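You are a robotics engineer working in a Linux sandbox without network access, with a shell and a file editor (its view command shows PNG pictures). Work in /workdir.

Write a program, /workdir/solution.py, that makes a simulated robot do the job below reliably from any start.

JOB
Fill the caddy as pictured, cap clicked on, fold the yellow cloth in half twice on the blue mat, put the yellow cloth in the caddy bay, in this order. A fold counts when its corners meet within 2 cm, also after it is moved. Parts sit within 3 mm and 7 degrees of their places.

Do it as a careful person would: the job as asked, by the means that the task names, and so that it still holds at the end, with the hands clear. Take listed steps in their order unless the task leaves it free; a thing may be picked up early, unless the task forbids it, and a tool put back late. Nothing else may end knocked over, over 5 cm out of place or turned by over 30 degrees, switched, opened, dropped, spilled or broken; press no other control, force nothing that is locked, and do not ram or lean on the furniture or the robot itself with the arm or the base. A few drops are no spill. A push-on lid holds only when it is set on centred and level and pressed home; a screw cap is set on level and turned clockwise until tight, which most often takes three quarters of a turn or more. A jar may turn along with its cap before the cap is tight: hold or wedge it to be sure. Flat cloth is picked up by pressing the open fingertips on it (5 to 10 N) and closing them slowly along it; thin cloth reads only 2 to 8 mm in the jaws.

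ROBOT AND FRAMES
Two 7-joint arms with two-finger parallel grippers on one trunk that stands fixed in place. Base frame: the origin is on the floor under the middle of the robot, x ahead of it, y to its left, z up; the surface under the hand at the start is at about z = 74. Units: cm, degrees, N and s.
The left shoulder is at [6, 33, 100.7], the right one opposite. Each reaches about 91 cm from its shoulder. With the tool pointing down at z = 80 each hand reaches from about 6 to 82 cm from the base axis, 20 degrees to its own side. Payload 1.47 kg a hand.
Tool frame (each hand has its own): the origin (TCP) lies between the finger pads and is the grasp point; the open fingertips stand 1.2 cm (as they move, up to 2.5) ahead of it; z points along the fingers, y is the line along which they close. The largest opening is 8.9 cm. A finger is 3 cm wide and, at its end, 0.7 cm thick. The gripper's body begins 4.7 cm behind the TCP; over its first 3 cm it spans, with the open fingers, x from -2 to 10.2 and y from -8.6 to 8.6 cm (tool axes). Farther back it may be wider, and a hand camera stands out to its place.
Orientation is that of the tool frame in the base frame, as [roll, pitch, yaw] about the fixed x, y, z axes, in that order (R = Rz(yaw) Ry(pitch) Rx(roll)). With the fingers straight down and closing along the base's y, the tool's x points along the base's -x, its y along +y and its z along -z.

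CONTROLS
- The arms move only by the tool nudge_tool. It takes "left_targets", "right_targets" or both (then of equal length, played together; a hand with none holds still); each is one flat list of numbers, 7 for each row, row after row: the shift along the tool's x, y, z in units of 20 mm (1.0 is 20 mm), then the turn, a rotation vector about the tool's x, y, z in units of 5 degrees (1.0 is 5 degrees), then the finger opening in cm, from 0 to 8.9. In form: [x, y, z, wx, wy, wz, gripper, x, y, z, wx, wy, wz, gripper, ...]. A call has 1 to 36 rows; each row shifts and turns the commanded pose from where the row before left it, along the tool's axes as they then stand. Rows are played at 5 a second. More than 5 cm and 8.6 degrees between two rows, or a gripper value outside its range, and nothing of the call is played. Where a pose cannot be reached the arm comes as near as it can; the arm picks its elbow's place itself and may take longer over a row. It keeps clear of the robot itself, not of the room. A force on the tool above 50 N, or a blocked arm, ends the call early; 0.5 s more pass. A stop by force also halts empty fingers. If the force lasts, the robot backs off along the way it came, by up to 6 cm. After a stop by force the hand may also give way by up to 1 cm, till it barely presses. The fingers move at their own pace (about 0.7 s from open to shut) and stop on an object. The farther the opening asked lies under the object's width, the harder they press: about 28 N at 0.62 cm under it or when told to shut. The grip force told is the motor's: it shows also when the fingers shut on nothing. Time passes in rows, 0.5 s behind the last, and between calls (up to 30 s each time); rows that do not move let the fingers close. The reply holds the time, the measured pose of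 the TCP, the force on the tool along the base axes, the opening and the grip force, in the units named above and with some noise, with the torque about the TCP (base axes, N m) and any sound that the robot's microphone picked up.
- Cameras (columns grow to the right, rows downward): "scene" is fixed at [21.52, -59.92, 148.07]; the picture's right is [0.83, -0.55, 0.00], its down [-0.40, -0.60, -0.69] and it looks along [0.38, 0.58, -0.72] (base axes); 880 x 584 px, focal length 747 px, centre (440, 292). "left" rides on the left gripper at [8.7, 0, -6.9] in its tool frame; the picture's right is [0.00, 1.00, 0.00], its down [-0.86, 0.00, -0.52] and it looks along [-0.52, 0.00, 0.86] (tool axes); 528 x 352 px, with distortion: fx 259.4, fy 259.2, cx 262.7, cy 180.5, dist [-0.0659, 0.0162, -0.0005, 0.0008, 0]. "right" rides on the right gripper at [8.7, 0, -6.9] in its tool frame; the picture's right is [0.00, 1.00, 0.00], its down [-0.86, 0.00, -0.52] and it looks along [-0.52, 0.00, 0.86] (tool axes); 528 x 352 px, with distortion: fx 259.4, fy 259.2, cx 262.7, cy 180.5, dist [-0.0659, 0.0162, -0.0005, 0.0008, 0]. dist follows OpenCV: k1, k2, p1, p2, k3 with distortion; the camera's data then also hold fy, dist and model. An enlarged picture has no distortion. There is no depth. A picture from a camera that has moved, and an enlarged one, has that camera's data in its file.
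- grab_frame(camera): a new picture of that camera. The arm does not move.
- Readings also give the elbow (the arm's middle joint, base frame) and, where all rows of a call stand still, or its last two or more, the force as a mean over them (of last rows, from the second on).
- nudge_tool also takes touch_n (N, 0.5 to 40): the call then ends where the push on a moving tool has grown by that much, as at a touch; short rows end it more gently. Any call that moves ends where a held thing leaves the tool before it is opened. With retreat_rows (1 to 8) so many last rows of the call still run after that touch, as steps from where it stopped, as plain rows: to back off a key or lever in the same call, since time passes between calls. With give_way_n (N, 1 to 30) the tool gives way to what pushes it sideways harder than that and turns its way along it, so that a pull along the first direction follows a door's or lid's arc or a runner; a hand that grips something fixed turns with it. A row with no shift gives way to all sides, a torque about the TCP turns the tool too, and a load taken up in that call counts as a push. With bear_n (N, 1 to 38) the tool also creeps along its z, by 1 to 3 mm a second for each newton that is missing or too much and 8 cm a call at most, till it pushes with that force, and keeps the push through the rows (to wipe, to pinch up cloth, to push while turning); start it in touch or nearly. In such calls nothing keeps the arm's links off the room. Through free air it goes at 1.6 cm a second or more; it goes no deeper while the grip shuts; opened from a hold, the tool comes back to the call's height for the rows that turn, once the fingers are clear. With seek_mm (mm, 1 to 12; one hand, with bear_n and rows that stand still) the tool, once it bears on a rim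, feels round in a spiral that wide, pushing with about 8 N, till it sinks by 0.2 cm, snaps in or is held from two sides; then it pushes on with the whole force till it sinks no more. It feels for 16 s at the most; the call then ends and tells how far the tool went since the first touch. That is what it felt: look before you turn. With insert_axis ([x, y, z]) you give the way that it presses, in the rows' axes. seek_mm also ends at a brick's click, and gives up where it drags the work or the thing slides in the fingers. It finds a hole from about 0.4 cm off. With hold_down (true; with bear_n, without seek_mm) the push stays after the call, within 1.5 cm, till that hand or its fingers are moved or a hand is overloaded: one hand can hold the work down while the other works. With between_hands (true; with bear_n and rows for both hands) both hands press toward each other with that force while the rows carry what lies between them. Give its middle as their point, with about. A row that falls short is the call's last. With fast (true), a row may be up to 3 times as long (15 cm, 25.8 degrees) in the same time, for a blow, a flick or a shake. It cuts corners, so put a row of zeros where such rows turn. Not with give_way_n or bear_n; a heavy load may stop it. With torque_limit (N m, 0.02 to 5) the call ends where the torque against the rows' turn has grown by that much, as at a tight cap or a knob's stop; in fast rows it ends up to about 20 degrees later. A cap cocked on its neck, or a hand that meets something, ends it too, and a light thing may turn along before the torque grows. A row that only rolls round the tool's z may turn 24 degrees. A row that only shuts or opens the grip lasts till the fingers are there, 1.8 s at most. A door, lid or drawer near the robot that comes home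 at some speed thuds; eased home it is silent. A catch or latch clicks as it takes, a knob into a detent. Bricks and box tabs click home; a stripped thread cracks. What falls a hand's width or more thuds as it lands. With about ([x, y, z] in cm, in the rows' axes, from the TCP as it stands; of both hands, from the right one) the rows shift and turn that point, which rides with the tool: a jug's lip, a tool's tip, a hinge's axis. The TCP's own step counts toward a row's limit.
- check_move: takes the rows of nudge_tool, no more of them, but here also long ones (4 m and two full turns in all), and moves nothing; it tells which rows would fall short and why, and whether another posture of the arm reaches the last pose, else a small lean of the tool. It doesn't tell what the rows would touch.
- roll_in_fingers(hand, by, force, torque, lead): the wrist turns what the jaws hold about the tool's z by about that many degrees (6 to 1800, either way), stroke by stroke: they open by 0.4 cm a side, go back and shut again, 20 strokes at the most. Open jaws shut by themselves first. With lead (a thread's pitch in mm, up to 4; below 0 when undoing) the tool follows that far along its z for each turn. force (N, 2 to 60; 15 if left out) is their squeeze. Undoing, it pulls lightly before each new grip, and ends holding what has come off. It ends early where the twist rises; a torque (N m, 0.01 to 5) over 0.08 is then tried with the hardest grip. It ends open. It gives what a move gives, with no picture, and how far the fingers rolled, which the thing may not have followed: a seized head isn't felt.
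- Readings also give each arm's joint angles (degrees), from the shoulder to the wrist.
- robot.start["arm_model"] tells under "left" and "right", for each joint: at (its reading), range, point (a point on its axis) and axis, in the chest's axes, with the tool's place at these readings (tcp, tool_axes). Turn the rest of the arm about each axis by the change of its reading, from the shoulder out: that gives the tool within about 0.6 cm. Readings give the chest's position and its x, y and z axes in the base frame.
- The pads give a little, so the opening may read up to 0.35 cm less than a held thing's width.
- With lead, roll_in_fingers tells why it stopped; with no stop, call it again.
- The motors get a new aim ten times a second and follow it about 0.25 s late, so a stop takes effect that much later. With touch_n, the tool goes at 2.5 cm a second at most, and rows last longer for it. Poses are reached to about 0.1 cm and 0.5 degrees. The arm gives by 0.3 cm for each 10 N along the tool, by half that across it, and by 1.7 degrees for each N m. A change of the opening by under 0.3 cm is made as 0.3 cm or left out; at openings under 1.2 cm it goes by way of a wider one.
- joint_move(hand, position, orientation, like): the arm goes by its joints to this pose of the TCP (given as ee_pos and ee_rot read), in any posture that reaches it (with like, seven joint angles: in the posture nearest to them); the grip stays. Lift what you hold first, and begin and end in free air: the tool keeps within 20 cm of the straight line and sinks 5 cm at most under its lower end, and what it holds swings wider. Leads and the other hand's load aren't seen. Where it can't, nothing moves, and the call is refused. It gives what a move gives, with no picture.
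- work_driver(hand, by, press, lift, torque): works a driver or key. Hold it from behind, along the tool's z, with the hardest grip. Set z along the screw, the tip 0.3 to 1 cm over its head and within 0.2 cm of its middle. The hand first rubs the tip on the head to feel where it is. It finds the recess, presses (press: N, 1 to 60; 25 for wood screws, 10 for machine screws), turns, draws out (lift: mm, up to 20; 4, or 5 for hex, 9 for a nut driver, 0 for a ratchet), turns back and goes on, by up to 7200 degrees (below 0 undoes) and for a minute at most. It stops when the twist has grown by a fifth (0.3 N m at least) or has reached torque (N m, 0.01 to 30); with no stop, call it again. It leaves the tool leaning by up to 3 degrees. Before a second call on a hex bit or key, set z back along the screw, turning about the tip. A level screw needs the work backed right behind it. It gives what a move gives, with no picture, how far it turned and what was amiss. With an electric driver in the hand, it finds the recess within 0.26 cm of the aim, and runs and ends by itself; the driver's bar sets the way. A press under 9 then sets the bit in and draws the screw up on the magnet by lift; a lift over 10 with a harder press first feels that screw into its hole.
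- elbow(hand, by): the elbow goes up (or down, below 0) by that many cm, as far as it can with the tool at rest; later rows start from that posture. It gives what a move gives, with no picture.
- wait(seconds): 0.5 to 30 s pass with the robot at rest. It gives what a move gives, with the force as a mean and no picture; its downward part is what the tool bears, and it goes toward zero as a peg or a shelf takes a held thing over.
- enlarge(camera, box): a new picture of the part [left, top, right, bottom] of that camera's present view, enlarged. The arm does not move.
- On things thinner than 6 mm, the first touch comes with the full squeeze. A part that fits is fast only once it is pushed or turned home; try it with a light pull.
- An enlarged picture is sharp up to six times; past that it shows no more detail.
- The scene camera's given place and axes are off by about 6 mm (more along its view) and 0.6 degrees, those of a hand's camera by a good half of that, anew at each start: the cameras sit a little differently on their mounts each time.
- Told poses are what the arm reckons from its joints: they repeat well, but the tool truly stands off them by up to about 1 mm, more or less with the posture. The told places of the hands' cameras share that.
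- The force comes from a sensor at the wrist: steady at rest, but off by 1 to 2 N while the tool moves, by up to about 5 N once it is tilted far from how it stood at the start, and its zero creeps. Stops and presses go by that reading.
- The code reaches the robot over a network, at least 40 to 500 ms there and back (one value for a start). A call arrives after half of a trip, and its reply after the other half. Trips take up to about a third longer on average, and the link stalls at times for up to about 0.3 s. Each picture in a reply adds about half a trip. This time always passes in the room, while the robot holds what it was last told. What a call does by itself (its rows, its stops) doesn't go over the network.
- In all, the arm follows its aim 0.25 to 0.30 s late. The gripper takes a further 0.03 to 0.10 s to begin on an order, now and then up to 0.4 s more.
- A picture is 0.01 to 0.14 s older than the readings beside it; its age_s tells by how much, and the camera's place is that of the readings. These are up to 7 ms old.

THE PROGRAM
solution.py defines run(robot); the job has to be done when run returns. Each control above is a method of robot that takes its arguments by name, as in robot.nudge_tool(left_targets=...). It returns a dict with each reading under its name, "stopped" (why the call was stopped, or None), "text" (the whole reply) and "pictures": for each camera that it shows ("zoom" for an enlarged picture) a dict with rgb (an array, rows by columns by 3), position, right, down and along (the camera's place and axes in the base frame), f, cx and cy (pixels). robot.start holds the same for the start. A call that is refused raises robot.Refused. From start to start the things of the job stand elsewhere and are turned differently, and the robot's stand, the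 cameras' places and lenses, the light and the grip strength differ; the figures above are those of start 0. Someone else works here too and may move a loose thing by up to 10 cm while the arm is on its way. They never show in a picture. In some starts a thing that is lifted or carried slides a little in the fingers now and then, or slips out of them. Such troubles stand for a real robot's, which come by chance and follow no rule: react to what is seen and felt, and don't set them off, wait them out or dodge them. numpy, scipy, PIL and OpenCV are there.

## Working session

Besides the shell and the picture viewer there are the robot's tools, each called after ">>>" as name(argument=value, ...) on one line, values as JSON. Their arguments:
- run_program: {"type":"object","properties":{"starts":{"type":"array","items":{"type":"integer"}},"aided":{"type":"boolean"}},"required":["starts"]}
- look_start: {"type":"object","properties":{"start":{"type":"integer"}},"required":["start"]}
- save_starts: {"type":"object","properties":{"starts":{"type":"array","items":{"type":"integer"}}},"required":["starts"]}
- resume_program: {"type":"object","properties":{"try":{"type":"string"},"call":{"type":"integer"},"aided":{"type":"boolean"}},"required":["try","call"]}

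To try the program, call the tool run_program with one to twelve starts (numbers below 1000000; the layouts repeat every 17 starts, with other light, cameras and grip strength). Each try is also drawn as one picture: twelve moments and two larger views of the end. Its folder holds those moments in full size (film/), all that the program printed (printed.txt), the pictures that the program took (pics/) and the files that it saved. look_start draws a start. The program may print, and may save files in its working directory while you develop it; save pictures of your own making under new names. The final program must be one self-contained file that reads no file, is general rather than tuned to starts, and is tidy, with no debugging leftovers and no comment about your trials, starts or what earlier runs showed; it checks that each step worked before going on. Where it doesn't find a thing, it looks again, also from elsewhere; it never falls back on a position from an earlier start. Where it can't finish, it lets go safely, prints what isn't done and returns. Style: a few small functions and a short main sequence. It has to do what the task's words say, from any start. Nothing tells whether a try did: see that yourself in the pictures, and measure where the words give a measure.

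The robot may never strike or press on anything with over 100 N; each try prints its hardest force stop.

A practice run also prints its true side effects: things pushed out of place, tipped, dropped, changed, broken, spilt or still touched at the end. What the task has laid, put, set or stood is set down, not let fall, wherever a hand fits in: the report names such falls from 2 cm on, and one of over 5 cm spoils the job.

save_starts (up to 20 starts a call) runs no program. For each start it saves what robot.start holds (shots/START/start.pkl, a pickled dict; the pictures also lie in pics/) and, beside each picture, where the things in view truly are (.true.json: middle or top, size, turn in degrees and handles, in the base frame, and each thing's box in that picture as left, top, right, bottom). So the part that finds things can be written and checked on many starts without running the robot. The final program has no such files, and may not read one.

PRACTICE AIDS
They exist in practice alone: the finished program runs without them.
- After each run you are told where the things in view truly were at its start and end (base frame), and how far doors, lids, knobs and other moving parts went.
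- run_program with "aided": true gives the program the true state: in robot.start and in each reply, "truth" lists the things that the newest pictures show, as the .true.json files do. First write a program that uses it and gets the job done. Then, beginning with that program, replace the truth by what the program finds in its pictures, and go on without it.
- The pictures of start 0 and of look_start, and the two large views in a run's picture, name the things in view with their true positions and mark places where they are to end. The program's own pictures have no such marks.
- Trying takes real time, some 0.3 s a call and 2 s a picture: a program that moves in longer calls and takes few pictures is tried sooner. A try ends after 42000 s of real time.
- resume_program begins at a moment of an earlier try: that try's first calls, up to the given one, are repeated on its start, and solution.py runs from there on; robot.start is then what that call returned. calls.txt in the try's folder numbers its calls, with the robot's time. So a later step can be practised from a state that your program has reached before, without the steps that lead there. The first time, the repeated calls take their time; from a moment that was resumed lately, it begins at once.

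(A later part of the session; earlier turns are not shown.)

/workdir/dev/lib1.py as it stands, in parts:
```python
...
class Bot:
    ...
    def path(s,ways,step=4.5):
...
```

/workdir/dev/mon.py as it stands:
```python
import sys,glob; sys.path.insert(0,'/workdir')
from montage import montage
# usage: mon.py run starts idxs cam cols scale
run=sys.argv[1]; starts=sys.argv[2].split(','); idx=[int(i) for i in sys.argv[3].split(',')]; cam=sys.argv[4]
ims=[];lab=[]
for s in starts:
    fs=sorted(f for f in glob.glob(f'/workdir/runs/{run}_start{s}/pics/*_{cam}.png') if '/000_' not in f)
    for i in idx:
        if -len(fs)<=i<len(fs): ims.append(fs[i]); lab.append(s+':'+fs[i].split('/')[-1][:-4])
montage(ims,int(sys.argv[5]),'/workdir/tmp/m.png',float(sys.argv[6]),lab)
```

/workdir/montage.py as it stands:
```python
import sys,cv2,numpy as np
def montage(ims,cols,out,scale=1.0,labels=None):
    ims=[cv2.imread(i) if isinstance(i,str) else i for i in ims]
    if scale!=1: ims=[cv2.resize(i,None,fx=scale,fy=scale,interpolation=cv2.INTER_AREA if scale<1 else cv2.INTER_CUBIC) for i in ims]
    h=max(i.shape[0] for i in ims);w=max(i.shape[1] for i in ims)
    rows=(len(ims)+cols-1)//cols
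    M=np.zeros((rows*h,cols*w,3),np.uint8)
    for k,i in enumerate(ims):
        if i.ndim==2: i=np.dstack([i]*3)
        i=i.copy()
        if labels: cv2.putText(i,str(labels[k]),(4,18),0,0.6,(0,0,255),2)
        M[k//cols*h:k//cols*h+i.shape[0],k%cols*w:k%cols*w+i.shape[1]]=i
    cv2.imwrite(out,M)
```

```bash
cd /workdir/runs; sed -n '/^flat/,$p' 012_start0/log.txt | cut -c1-330; for k in 3 8 14 16; do echo == $k; grep -E "GAPS|FOLD|^flat|stopped|SHORT|^[0-9]" 012_start$k/log.txt | cut -c1-250; done; for k in 2 9 10; do echo == $k; grep -E "shut|stopped|SHORT" 012_start$k/log.txt | cut -c1-130; done; cd ..; python3 dev/mon.py 012 0,3,8,14,16 1,2,3 left 3 0.8
```

```text
flat cloth [[39.0, 36.2, 74.1], [44.3, 7.4, 74.3], [67.5, 8.9, 75.5], [68.0, 37.4, 74.1]] open 0.86 top 76.7 sides [29.3 23.3 28.5 29. ]
## flat sim 50.9 real 297.5 13:00:23
   touch left tip z 74.34 F [0.1, 0.1, 1.1]
   touch right tip z 74.35 F [0.0, 0.3, 1.1]
  slow: rows 2 took 6.0
   shut 6.0s t 65.3 left [ 54.36  35.22  76.72 100.4    0.53  -0.11] F [-0.5, 0.0, 4.9] w 0.24 28.2 J [  1  22  -4 126   3  32  96]
   shut 6.0s t 65.3 right [ 58.85  10.05  76.77 100.3   -0.35   1.36] F [-1.0, -0.8, 5.1] w 0.29 4.6 J [ 26  58  22  66 -20  59 -52]
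pinched cloth [[41.0, 36.7, 74.1], [46.1, 7.7, 74.3], [68.0, 9.1, 75.5], [66.9, 37.8, 74.1]] open 0.8 top 76.6 sides [29.4 22.  28.8 25.9]
hanging cloth [[57.4, 38.9, 76.3], [57.6, 10.0, 76.1], [59.0, 8.5, 76.6], [58.7, 37.4, 76.3]] open 0.11 top 90.7 sides [28.9  2.1 28.9  2. ]
 t 67.8 left [58.2  35.66 91.87 90.1  -0.1  -0.  ] F [-0.1, -0.1, -0.2] w 0.24 28.1 J [  1  13  -4 109   1  58  86]
 t 67.8 right [58.19  9.46 91.85 90.1   0.7  -0.2 ] F [0.3, 0.1, -0.4] w 0.29 4.6 J [ 28  47  21  60 -16  76 -44]
laid cloth [[51.8, 39.4, 74.1], [52.7, 10.0, 74.2], [53.2, 8.5, 74.8], [53.2, 38.1, 74.3]] open 0.49 top 76.5 sides [29.4  1.7 29.6  1.9]
FOLD1 cloth [[51.9, 39.4, 74.1], [52.7, 10.0, 74.2], [53.2, 8.6, 74.9], [53.2, 38.1, 74.3]] open 0.5 top 76.1 sides [29.4  1.6 29.5  1.8]
GAPS1 [-1.3  1.3 -0.2] [-0.5  1.4 -0.7]
## fold1 sim 78.6 real 458.5 13:03:04
8 every row is in reach
   touch left tip z 74.61 F [0.2, -0.3, 1.3]
   touch right tip z 74.48 F [0.3, 0.2, 1.2]
   shut 2.6s t 89.7 left [50.69 23.95 77.12  0.61 -7.4  -0.28] F [-0.1, 0.0, 7.8] w 0.72 15.8 J [ 11  21   0 124   3  42   9]
   shut 2.6s t 89.7 right [ 40.9   23.9   76.9  180.82   8.19   0.42] F [1.0, -0.9, 5.9] w 0.32 28.1 J [  41   53   28   77  -37   54 -101]
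pinched cloth [[52.4, 37.7, 74.1], [53.0, 11.3, 74.2], [53.5, 10.2, 75.0], [53.7, 36.2, 74.3]] open 0.45 top 76.4 sides [26.4  1.4 26.   2. ]
hanging cloth [[52.1, 31.0, 75.6], [50.5, 30.6, 76.0], [52.9, 27.9, 76.6], [53.6, 31.1, 77.5]] open 0.09 top 91.5 sides [1.7 3.7 3.4 2.4]
laid cloth [[52.4, 28.4, 74.2], [50.8, 26.6, 74.2], [53.0, 25.5, 74.2], [53.7, 26.9, 74.3]] open 0.24 top 77.7 sides [2.4 2.5 1.6 2. ]
FOLD2 cloth [[52.4, 28.4, 74.2], [50.8, 26.7, 74.2], [53.0, 25.5, 74.2], [53.7, 27.0, 74.3]] open 0.27 top 77.7 sides [2.3 2.5 1.7 1.9]
GAPS2 2.96
## fold2 sim 101.4 real 598.3 13:05:24
== 3
flat cloth [[28.9, 26.4, 74.2], [31.2, -2.6, 74.3], [52.2, -2.5, 74.2], [54.8, 26.8, 74.2]] open 0.85 top 77.0 sides [29.1 21.  29.4 25.9]
FOLD1 cloth [[42.6, 27.7, 74.3], [42.6, -1.5, 74.2], [43.2, -2.6, 74.4], [43.4, 27.0, 74.7]] open 0.53 top 75.6 sides [29.2  1.3 29.6  1.1]
GAPS1 [-0.8  0.7 -0.4] [-0.6  1.1 -0.2]
8 every row is in reach
FOLD2 cloth [[43.5, 16.2, 74.2], [41.6, 15.9, 74.2], [43.2, 12.5, 74.7], [43.4, 15.4, 74.6]] open 0.26 top 77.0 sides [1.9 3.8 2.9 0.9]
GAPS2 3.79
== 8
flat cloth [[54.8, 31.2, 74.1], [55.9, 2.2, 74.3], [83.6, 1.4, 74.2], [81.6, 30.1, 74.1]] open 0.93 top 76.7 sides [29.  27.7 28.8 26.8]
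  SHORT left 12.11 [19.9, 38.8, -23.7, 76.3, 15.7, 68.2, 87.5] ['time: 55.9', 'left_gripper_width: 4.04', 'left_finger_force: 0.1', 'right_gripper_width: 3.96', 'right_finger_force: 0.1', 'right hand out of reach, approached as far as the arm can: ro
  SHORT right 12.72 [24.9, 70.4, 10.6, 17.8, -2.8, 88.8, -63.7] ['time: 55.9', 'left_gripper_width: 4.04', 'left_finger_force: 0.1', 'right_gripper_width: 3.96', 'right_finger_force: 0.1', 'right hand out of reach, approached as far as the arm can: r
FOLD1 cloth [[68.4, 31.5, 74.1], [66.3, 2.5, 74.2], [70.0, 2.5, 74.2], [68.5, 31.8, 74.3]] open 0.51 top 75.8 sides [29.1  3.7 29.3  0.4]
GAPS1 [-0.1 -0.3 -0.2] [-3.7  0.   0. ]
8 every row is in reach
  SHORT left 2.02 [-9.7, 41.8, 32.6, 69.6, -19.1, 82.0, 20.9] ['time: 107.2', 'left_gripper_width: 0.33', 'left_finger_force: 5.9', 'right_gripper_width: 0.2', 'right_finger_force: 27.6', 'right hand out of reach, approached as far as the arm can: ro
  SHORT right 3.61 [45.4, 67.3, 16.3, 21.5, -21.6, 87.5, -128.1] ['time: 107.2', 'left_gripper_width: 0.33', 'left_finger_force: 5.9', 'right_gripper_width: 0.2', 'right_finger_force: 27.6', 'right hand out of reach, approached as far as the arm can:
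  SHORT left 18.63 [-10.4, 41.7, 32.4, 71.2, -19.2, 80.5, 20.5] ['time: 108.5', 'left_gripper_width: 0.33', 'left_finger_force: 5.5', 'right_gripper_width: 0.2', 'right_finger_force: 27.9', 'right hand out of reach, approached as far as the arm can: 
  SHORT right 17.96 [45.7, 67.9, 15.8, 20.8, -21.2, 87.4, -128.1] ['time: 108.5', 'left_gripper_width: 0.33', 'left_finger_force: 5.5', 'right_gripper_width: 0.2', 'right_finger_force: 27.9', 'right hand out of reach, approached as far as the arm can
FOLD2 cloth [[68.2, 22.5, 74.4], [66.0, 21.3, 74.2], [71.3, 20.5, 74.4], [68.6, 23.5, 74.3]] open 0.24 top 78.4 sides [2.5 5.4 4.  1.1]
GAPS2 5.36
== 14
flat cloth [[54.7, 25.9, 74.2], [57.1, -3.1, 74.3], [83.1, -3.3, 74.3], [83.9, 26.1, 74.2]] open 0.94 top 76.3 sides [29.1 26.  29.4 29.2]
  SHORT left 12.13 [25.4, 40.2, -26.3, 74.8, 17.8, 68.9, 93.1] ['time: 52.3', 'left_gripper_width: 3.96', 'left_finger_force: 0.0', 'right_gripper_width: 3.96', 'right_finger_force: 0.1', 'right hand out of reach, approached as far as the arm can: ro
  SHORT right 12.48 [22.8, 66.8, 4.2, 24.2, 1.0, 87.5, -70.2] ['time: 52.3', 'left_gripper_width: 3.96', 'left_finger_force: 0.0', 'right_gripper_width: 3.96', 'right_finger_force: 0.1', 'right hand out of reach, approached as far as the arm can: row
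  SHORT left 3.67 [25.1, 39.0, -26.0, 73.3, 16.8, 71.2, 93.6] ['time: 73.1', 'left_gripper_width: 0.29', 'left_finger_force: 6.9', 'right_gripper_width: 0.29', 'right_finger_force: 2.6', 'right hand out of reach, approached as far as the arm can: row
  SHORT right 2.81 [22.6, 65.7, 5.6, 25.3, -0.5, 87.2, -69.7] ['time: 73.1', 'left_gripper_width: 0.29', 'left_finger_force: 6.9', 'right_gripper_width: 0.29', 'right_finger_force: 2.6', 'right hand out of reach, approached as far as the arm can: row
FOLD1 cloth [[67.6, 27.4, 74.2], [67.8, -1.9, 74.2], [68.3, -3.2, 74.2], [68.5, 26.4, 74.2]] open 0.53 top 75.6 sides [29.3  1.4 29.6  1.3]
GAPS1 [-0.9  1.   0. ] [-0.5  1.3  0. ]
8 left hand would fall short: row 7 (row 7: the arm is stretched; short by 2.1 cm and 1.0 degrees; another posture of the arm reaches the last pose) | right hand would fall short: row 7, 9 (row 7: the arm would meet the other arm; short by 1.4 cm and
11 left hand would fall short: row 5, 6, 7 (row 5: the arm is stretched; short by 1.5 cm and 1.0 degrees; another posture of the arm reaches the last pose) | right hand would fall short: row 7 (row 7: the arm would meet the other arm; short by 0.4 cm
14 left hand would fall short: row 4, 5, 6, 7 (row 4: the arm is stretched; short by 1.7 cm and 2.0 degrees; another posture of the arm reaches the last pose)
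17 left hand would fall short: row 3, 4, 5, 6, 7 (row 3: the arm is stretched; short by 1.0 cm and 1.0 degrees; another posture of the arm reaches the last pose)
20 left hand would fall short: row 3, 4, 5, 6, 7 (row 3: the arm is stretched; short by 1.9 cm and 3.0 degrees; another posture of the arm reaches the last pose)
24 left hand would fall short: row 2, 3, 4, 5, 6, 7 (row 2: the arm is stretched; short by 0.6 cm and 1.0 degrees; no clear posture reaches the last pose from here; it does with the tool turned by [0.0, -15.0, 0.0] degrees about the base axes)
28 left hand would fall short: row 2, 3, 4, 5, 6, 7 (row 2: the arm is stretched; short by 1.4 cm and 3.0 degrees; no clear posture reaches the last pose from here; it does with the tool turned by [0.0, -30.0, 0.0] degrees about the base axes)
  SHORT left 17.39 [19.8, 59.0, -7.0, 25.5, 7.5, 101.0, 17.1] ['time: 83.0', 'left_gripper_width: 4.0', 'left_finger_force: 0.1', 'left hand out of reach, approached as far as the arm can: row 2 (row 2: the arm is stretched; short by 1.4 cm and 3.0 d
  SHORT right 25.36 [14.9, 6.3, 16.8, 112.7, -6.9, 54.9, -137.7] ['time: 83.0', 'left_gripper_width: 4.0', 'left_finger_force: 0.1', 'left hand out of reach, approached as far as the arm can: row 2 (row 2: the arm is stretched; short by 1.4 cm and 3.
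  SHORT left 14.17 [18.5, 64.9, -5.6, 21.9, 8.7, 104.0, 17.0] ['time: 85.1', 'left_gripper_width: 4.0', 'left_finger_force: 0.1', 'left hand out of reach, approached as far as the arm can: row 2 (row 2: the arm is stretched; short by 0.9 cm and 2.0 d
  SHORT right 17.99 [20.9, 15.7, 17.2, 111.6, -19.4, 43.2, -125.1] ['time: 85.1', 'left_gripper_width: 4.0', 'left_finger_force: 0.1', 'left hand out of reach, approached as far as the arm can: row 2 (row 2: the arm is stretched; short by 0.9 cm and 
== 16
flat cloth [[43.8, 40.7, 74.1], [47.0, 11.8, 74.4], [71.9, 13.2, 74.6], [67.9, 41.6, 74.1]] open 0.86 top 76.3 sides [29.1 24.9 28.7 24.1]
FOLD1 cloth [[57.7, 41.9, 74.1], [58.5, 13.1, 74.2], [57.2, 11.1, 74.9], [58.2, 40.4, 74.3]] open 0.51 top 75.5 sides [28.8  2.5 29.3  1.6]
GAPS1 [-0.5  1.5 -0.2] [ 1.3  2.  -0.7]
8 every row is in reach
  SHORT left 3.89 [8.6, 14.2, -4.4, 105.7, 1.9, 68.5, 3.2] ['time: 88.0', 'left_gripper_width: 0.39', 'left_finger_force: 24.5', 'right_gripper_width: 0.39', 'right_finger_force: 24.1', 'right hand out of reach, approached as far as the arm can: row 
  SHORT right 4.95 [55.9, 65.9, 14.5, 24.4, -20.3, 86.4, -117.6] ['time: 88.0', 'left_gripper_width: 0.39', 'left_finger_force: 24.5', 'right_gripper_width: 0.39', 'right_finger_force: 24.1', 'right hand out of reach, approached as far as the arm can
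  SHORT left 17.7 [8.0, 14.6, -4.7, 106.3, 1.9, 67.6, 2.2] ['time: 89.1', 'left_gripper_width: 0.39', 'left_finger_force: 24.5', 'right_gripper_width: 0.39', 'right_finger_force: 23.9', 'right hand out of reach, approached as far as the arm can: row 
  SHORT right 16.98 [56.7, 64.2, 9.0, 27.2, -15.1, 84.5, -118.4] ['time: 89.1', 'left_gripper_width: 0.39', 'left_finger_force: 24.5', 'right_gripper_width: 0.39', 'right_finger_force: 23.9', 'right hand out of reach, approached as far as the arm can
FOLD2 cloth [[57.6, 31.4, 74.4], [56.5, 30.9, 74.5], [56.1, 27.4, 74.3], [58.9, 32.1, 74.2]] open 0.19 top 82.0 sides [1.2 3.5 5.5 1.5]
GAPS2 5.47
== 2
   shut 1.6s t 11.0 left [  59.45   23.02   76.93 -109.5     0.35    0.09] F [1.0, -0.1, 5.3] w 0.0 22.5 J [  8  30   2 111  -2  3
   shut 1.6s t 18.3 left [  59.35   22.91   76.96 -110.8     0.37   -0.14] F [0.1, 0.2, 5.0] w 0.11 28.2 J [  7  30   4 112  -3  3
   shut 6.0s t 44.1 left [61.36 -0.33 76.83 27.8   0.45 -0.21] F [-0.2, -1.0, 4.3] w 0.28 3.7 J [37 48 -8 81  8 52 54]
   shut 6.0s t 44.1 right [46.67 -7.99 76.88 27.7   0.36 -0.04] F [-0.1, -1.5, 6.4] w 0.17 27.6 J [ 19  21  13 127  -9  32  10]
  stopped: stopped in row 13 (left hand): the held thing left the tool; the commanded pose is now the measured one
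  SHORT left 16.41 [51.7, 29.4, -21.1, 84.2, 12.2, 68.2, 168.0] ['time: 66.8', 'left_gripper_width: 3.95', 'left_finger_force: 0.0
  SHORT right 15.14 [10.5, 16.6, 14.1, 104.5, -3.7, 59.1, -130.4] ['time: 66.8', 'left_gripper_width: 3.95', 'left_finger_force: 0
   shut 1.7s t 76.5 left [ 55.14  -2.74  93.06 139.29  -0.11  -1.36] F [-0.3, -0.2, 0.3] w 0.0 22.5 J [ 52  29 -21  85  12  67 168
   shut 1.7s t 76.5 right [ 55.95 -11.49  78.12 156.3   -0.3    0.57] F [-0.2, -0.2, 4.5] w 0.0 22.8 J [  11   30   13  111   -8  
== 9
   shut 1.9s t 11.1 left [  42.02   33.34   76.79 -123.3     0.33    0.14] F [1.0, -0.7, 5.7] w 0.0 22.7 J [  10    4  -10  152   
   shut 1.5s t 18.0 left [  41.95   33.02   76.87 -123.6     0.55    0.11] F [1.0, -0.2, 6.4] w 0.11 28.1 J [  10    4  -10  152  
   shut 5.9s t 42.5 left [50.44 22.65 76.76 35.2  -0.    0.  ] F [-0.1, 0.0, 6.2] w 0.0 1.2 J [  7  18   6 132  -4  31  51]
   shut 5.9s t 42.5 right [33.6  10.74 76.74 35.1   0.36  0.01] F [0.7, -0.8, 5.5] w 0.04 28.0 J [ 32  29  26 117 -21  38  38]
   shut 6.0s t 55.3 left [51.6  22.71 76.78 33.1   0.3  -0.28] F [0.9, -0.6, 4.5] w 0.04 1.1 J [  7  19   6 130  -3  31  48]
   shut 6.0s t 55.3 right [33.36 11.13 76.73 33.2   0.25  0.16] F [0.4, -1.5, 6.8] w 0.15 28.3 J [ 33  30  26 117 -21  38  39]
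   shut 6.0s t 68.4 left [52.55 22.42 76.77 30.3   0.04  0.14] F [0.7, -0.4, 4.6] w 0.04 0.4 J [  7  21   6 127  -4  32  46]
   shut 6.0s t 68.4 right [33.4  11.44 76.74 30.3   0.36 -0.02] F [0.1, -1.6, 6.4] w 0.11 28.3 J [ 34  30  25 116 -20  38  42]
   shut 2.5s t 96.5 left [52.31 23.72 77.71  9.5  -1.33 -0.53] F [0.9, 0.2, 3.0] w 0.0 22.3 J [-45  35  58 124 -42  45  50]
   shut 2.5s t 96.5 right [37.45 20.88 76.91  9.3  -1.27 -0.31] F [-1.2, -0.9, 6.3] w 0.19 27.7 J [ 36  49  31  86 -27  54  66]
== 10
   shut 1.5s t 11.3 left [  47.36   39.18   76.74 -140.9     0.46   -0.4 ] F [0.4, -0.8, 8.2] w 0.25 26.8 J [   4   13  -12  140  
   shut 6.0s t 37.4 left [57.58 15.55 76.74 34.8   0.53 -0.24] F [1.0, -0.6, 4.4] w 0.29 7.3 J [ 27  31  -9 111   8  38  48]
   shut 6.0s t 37.4 right [38.45  2.39 76.74 34.9   0.14 -0.02] F [0.6, -0.5, 5.8] w 0.0 22.0 J [ 25  23  22 126 -16  34  24]
   shut 1.6s t 46.8 left [58.06 15.84 76.73 33.8   0.28 -0.05] F [-0.5, -0.1, 4.8] w 0.25 26.7 J [ 26  31  -9 110   7  39  47]
   shut 1.6s t 46.8 right [38.32  2.79 76.74 33.9  -0.11  0.17] F [-0.1, -0.8, 6.9] w 0.0 22.0 J [ 26  23  22 126 -15  34  25]
   shut 6.0s t 60.7 left [58.5  15.56 76.73 31.6   0.14 -0.03] F [-1.4, 0.6, 6.1] w 0.29 5.0 J [ 26  32  -8 109   7  40  46]
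   shut 6.0s t 60.7 right [38.25  3.13 76.74 31.6   0.51  0.31] F [-0.1, -1.0, 6.0] w 0.0 21.4 J [ 27  23  21 126 -16  33  28]
   shut 5.9s t 90.9 left [56.82 17.41 76.73 20.1   0.42 -0.27] F [0.8, -1.3, 4.1] w 0.0 0.3 J [ 20  28  -3 115   3  37  35]
   shut 5.9s t 90.9 right [41.47 12.14 76.85 20.1   0.4   0.36] F [0.5, -0.2, 6.2] w 0.29 27.0 J [ 27  39  28 102 -25  45  48]
```

View /workdir/tmp/m.png

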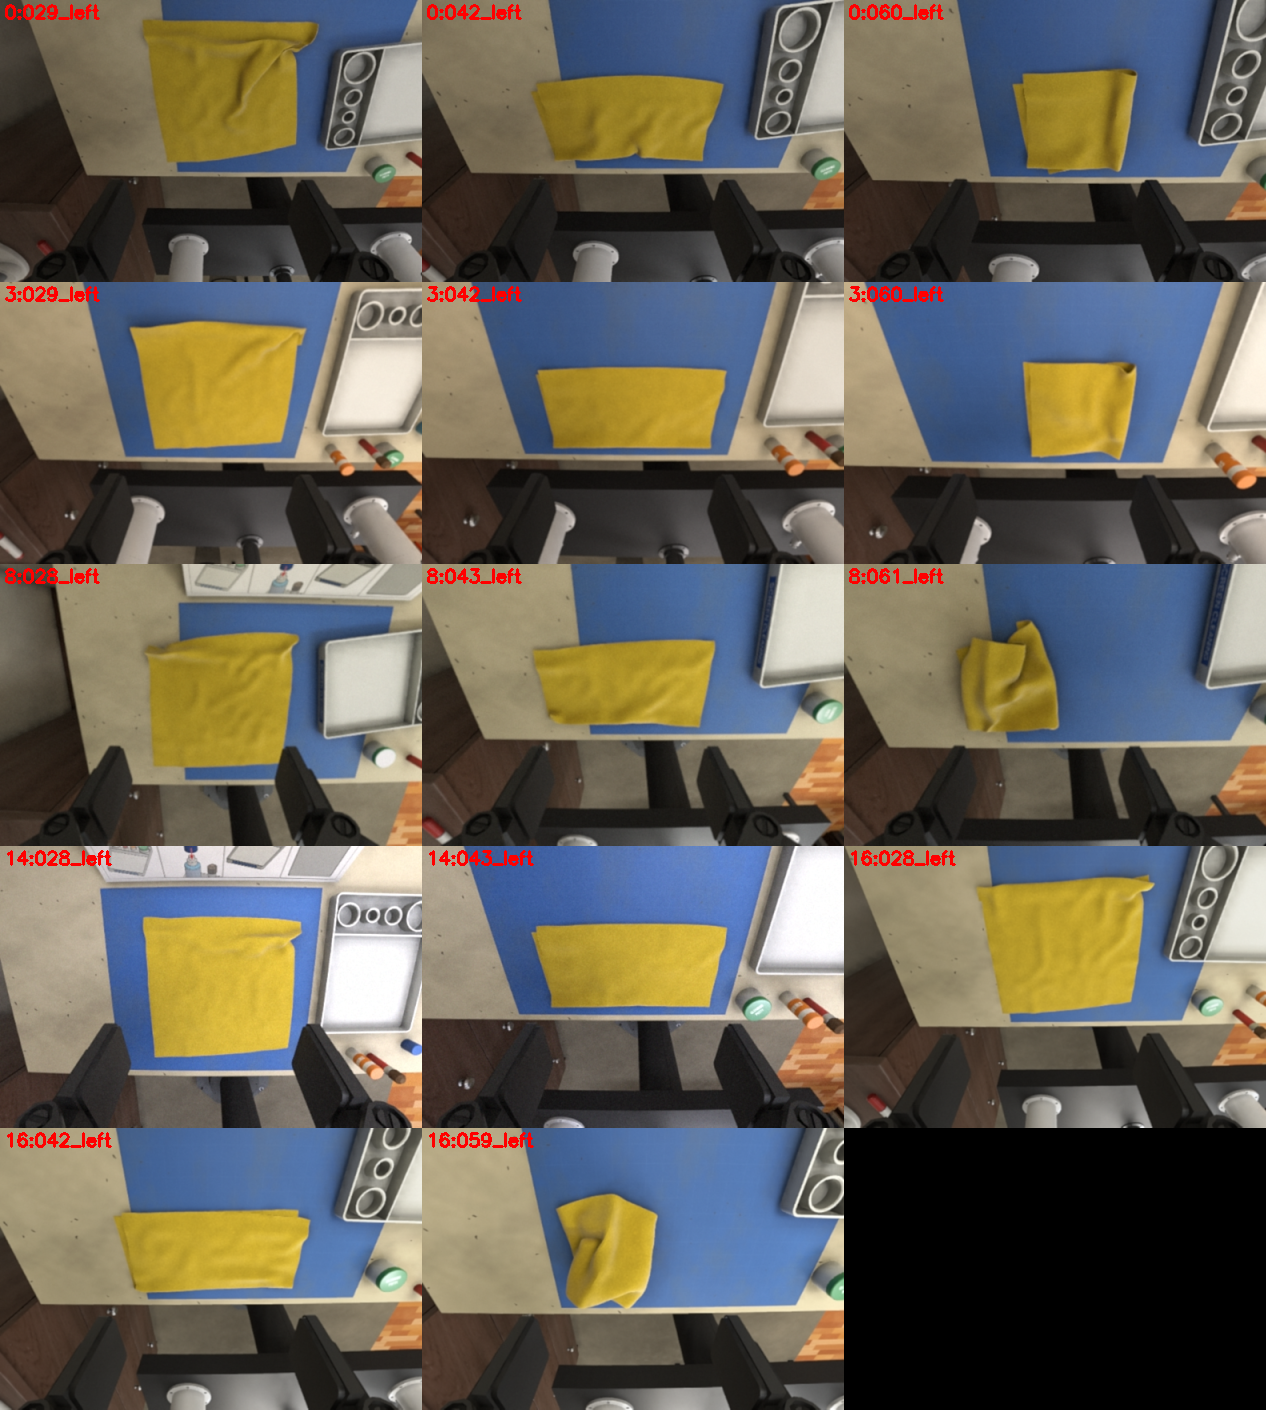

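```bash
cd /workdir/runs; for k in 1 3 5 8 10 14; do echo == $k; grep -E "^stretched|^laid" 011_start$k/log.txt | sed -n '3,4p' | cut -c1-170; done; for k in 3 14 16; do echo == $k; grep -E "^hanging|^laid|^pinched" 012_start$k/log.txt | cut -c1-170; done; cd ..; python3 - <<'EOF'
import sys; sys.path.insert(0,'/workdir')
import cv2,glob
from montage import montage
ims=[]
for s,i in (('0',-1),('3',-1)):
    f=sorted(glob.glob(f'runs/012_start{s}/pics/*_left.png'))[i]; im=cv2.imread(f); ims.append(cv2.resize(im[60:240,190:400],None,fx=3,fy=3,interpolation=cv2.INTER_CUBIC))
for s in ('0','3'):
    for f in sorted(glob.glob(f'runs/012_start{s}/pics/*_scene.png'))[-2:]:
        ims.append(cv2.imread(f)[:540,50:680])
montage(ims,2,'tmp/m.png')
EOF
```

```text
== 1
stretched cloth [[32.5, 35.5, 101.5], [32.5, 5.7, 101.0], [33.5, 5.1, 77.4], [31.9, 34.8, 77.4]] open 0.07 top 104.0 sides [29.8 23.6 29.7 24.1]
laid cloth [[44.4, 35.0, 81.5], [44.5, 5.8, 81.1], [36.1, 5.1, 74.3], [35.1, 34.7, 74.1]] open 0.52 top 83.9 sides [29.2 10.8 29.6 11.9]
== 3
stretched cloth [[27.4, 25.7, 101.5], [27.6, -4.0, 101.1], [27.5, -4.4, 77.5], [28.8, 25.0, 77.2]] open 0.08 top 103.9 sides [29.7 23.6 29.4 24.4]
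laid cloth [[39.2, 25.2, 81.5], [39.5, -3.7, 81.1], [29.6, -4.8, 74.3], [29.1, 24.7, 74.4]] open 0.56 top 83.9 sides [28.9 12.1 29.5 12.4]
== 5
stretched cloth [[42.6, 31.2, 101.0], [42.5, 1.4, 101.1], [42.2, 0.8, 77.8], [42.9, 30.2, 77.3]] open 0.07 top 103.8 sides [29.8 23.3 29.4 23.7]
laid cloth [[54.5, 30.9, 81.0], [54.4, 1.7, 81.0], [45.0, 0.8, 75.2], [44.5, 30.2, 74.3]] open 0.55 top 83.7 sides [29.2 11.1 29.4 12.1]
== 8
stretched cloth [[52.6, 31.1, 101.3], [52.5, 1.3, 101.0], [53.2, 0.8, 77.5], [52.8, 30.0, 77.1]] open 0.06 top 103.8 sides [29.8 23.5 29.2 24.2]
laid cloth [[64.5, 30.7, 81.4], [64.9, 1.6, 81.0], [57.0, -0.3, 74.5], [54.7, 28.9, 74.1]] open 0.52 top 83.9 sides [29.1 10.4 29.3 12.4]
== 10
stretched cloth [[37.3, 30.9, 101.4], [37.5, 1.1, 101.1], [37.5, 0.6, 78.0], [37.5, 29.2, 77.4]] open 0.09 top 103.9 sides [29.8 23.1 28.6 24.1]
laid cloth [[49.2, 30.5, 81.6], [49.5, 1.5, 81.1], [40.2, 0.9, 75.7], [39.4, 29.5, 74.2]] open 0.54 top 84.0 sides [29.  10.8 28.7 12.3]
== 14
stretched cloth [[52.5, 25.8, 101.1], [52.6, -4.1, 101.1], [52.3, -4.5, 77.6], [52.9, 24.4, 77.3]] open 0.06 top 103.9 sides [29.9 23.5 28.9 23.8]
laid cloth [[64.7, 25.5, 81.1], [64.5, -3.6, 81.0], [56.4, -4.8, 74.9], [55.3, 24.1, 74.2]] open 0.5 top 83.8 sides [29.1 10.2 28.9 11.7]
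== 3
laid cloth [[28.9, 26.4, 74.2], [31.2, -2.6, 74.3], [52.6, -2.7, 74.2], [54.8, 26.8, 74.2]] open 0.84 top 76.6 sides [29.1 21.4 29.6 25.9]
pinched cloth [[30.9, 26.9, 74.2], [33.1, -2.4, 74.3], [52.3, -2.4, 74.2], [54.8, 26.8, 74.2]] open 0.79 top 76.9 sides [29.4 19.2 29.3 23.9]
hanging cloth [[49.1, 27.5, 76.3], [47.6, -1.2, 76.3], [48.7, -2.7, 76.4], [49.4, 26.9, 76.3]] open 0.09 top 90.9 sides [28.7  1.9 29.6  0.7]
laid cloth [[42.6, 27.7, 74.3], [42.6, -1.5, 74.2], [43.2, -2.7, 74.4], [43.4, 27.0, 74.7]] open 0.5 top 76.4 sides [29.2  1.4 29.7  1.1]
pinched cloth [[43.1, 25.4, 74.3], [42.3, 0.2, 74.2], [42.7, -0.7, 74.4], [43.8, 24.6, 74.7]] open 0.44 top 76.3 sides [25.2  1.  25.3  1.1]
hanging cloth [[43.5, 20.0, 76.8], [42.0, 18.3, 76.2], [43.2, 17.0, 76.6], [43.5, 20.0, 78.4]] open 0.09 top 91.3 sides [2.3 1.8 3.5 1.6]
laid cloth [[43.6, 16.0, 74.2], [41.7, 15.8, 74.2], [43.2, 12.3, 74.8], [43.5, 15.1, 74.7]] open 0.24 top 77.6 sides [1.9 3.9 2.8 1. ]
== 14
laid cloth [[54.7, 25.9, 74.2], [57.1, -3.1, 74.3], [82.1, -2.8, 75.0], [81.2, 26.3, 74.5]] open 0.88 top 76.8 sides [29.1 25.  29.1 26.5]
pinched cloth [[56.5, 26.3, 74.2], [58.3, -2.9, 74.3], [83.9, -2.9, 74.3], [82.5, 26.7, 74.3]] open 0.89 top 76.3 sides [29.3 25.6 29.6 26. ]
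hanging cloth [[68.3, 27.3, 76.3], [69.4, -1.3, 75.2], [71.6, -2.9, 75.1], [69.6, 26.5, 76.3]] open 0.1 top 90.9 sides [28.6  2.7 29.5  1.5]
laid cloth [[67.5, 27.4, 74.2], [67.8, -1.9, 74.2], [68.3, -3.2, 74.2], [68.4, 26.4, 74.3]] open 0.5 top 76.6 sides [29.3  1.4 29.6  1.3]
== 16
laid cloth [[43.9, 40.7, 74.1], [47.0, 11.8, 74.4], [71.8, 13.2, 74.9], [67.9, 41.6, 74.2]] open 0.85 top 76.6 sides [29.1 24.8 28.7 24. ]
pinched cloth [[45.6, 40.9, 74.1], [48.6, 11.8, 74.4], [72.1, 13.4, 74.5], [66.0, 41.5, 74.1]] open 0.78 top 76.3 sides [29.3 23.6 28.8 20.4]
hanging cloth [[63.2, 42.1, 76.2], [61.8, 13.7, 75.8], [63.7, 11.2, 78.3], [63.3, 40.5, 76.8]] open 0.1 top 90.7 sides [28.4  4.  29.3  1.7]
laid cloth [[57.8, 42.0, 74.1], [58.1, 13.1, 74.2], [56.7, 11.0, 74.7], [58.3, 40.5, 74.3]] open 0.47 top 76.4 sides [28.9  2.6 29.5  1.6]
pinched cloth [[58.2, 40.4, 74.3], [58.2, 14.3, 74.2], [57.0, 12.6, 74.8], [58.7, 38.6, 74.3]] open 0.47 top 76.1 sides [26.1  2.2 26.1  1.9]
hanging cloth [[58.5, 28.3, 75.7], [57.5, 27.9, 76.2], [56.0, 24.1, 75.7], [58.6, 30.0, 77.8]] open 0.09 top 90.9 sides [1.2 4.1 6.8 2.7]
laid cloth [[57.6, 30.6, 75.0], [56.8, 29.7, 75.4], [55.3, 25.9, 74.9], [58.0, 32.0, 77.1]] open 0.08 top 90.8 sides [1.3 4.1 7.  2.6]
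```

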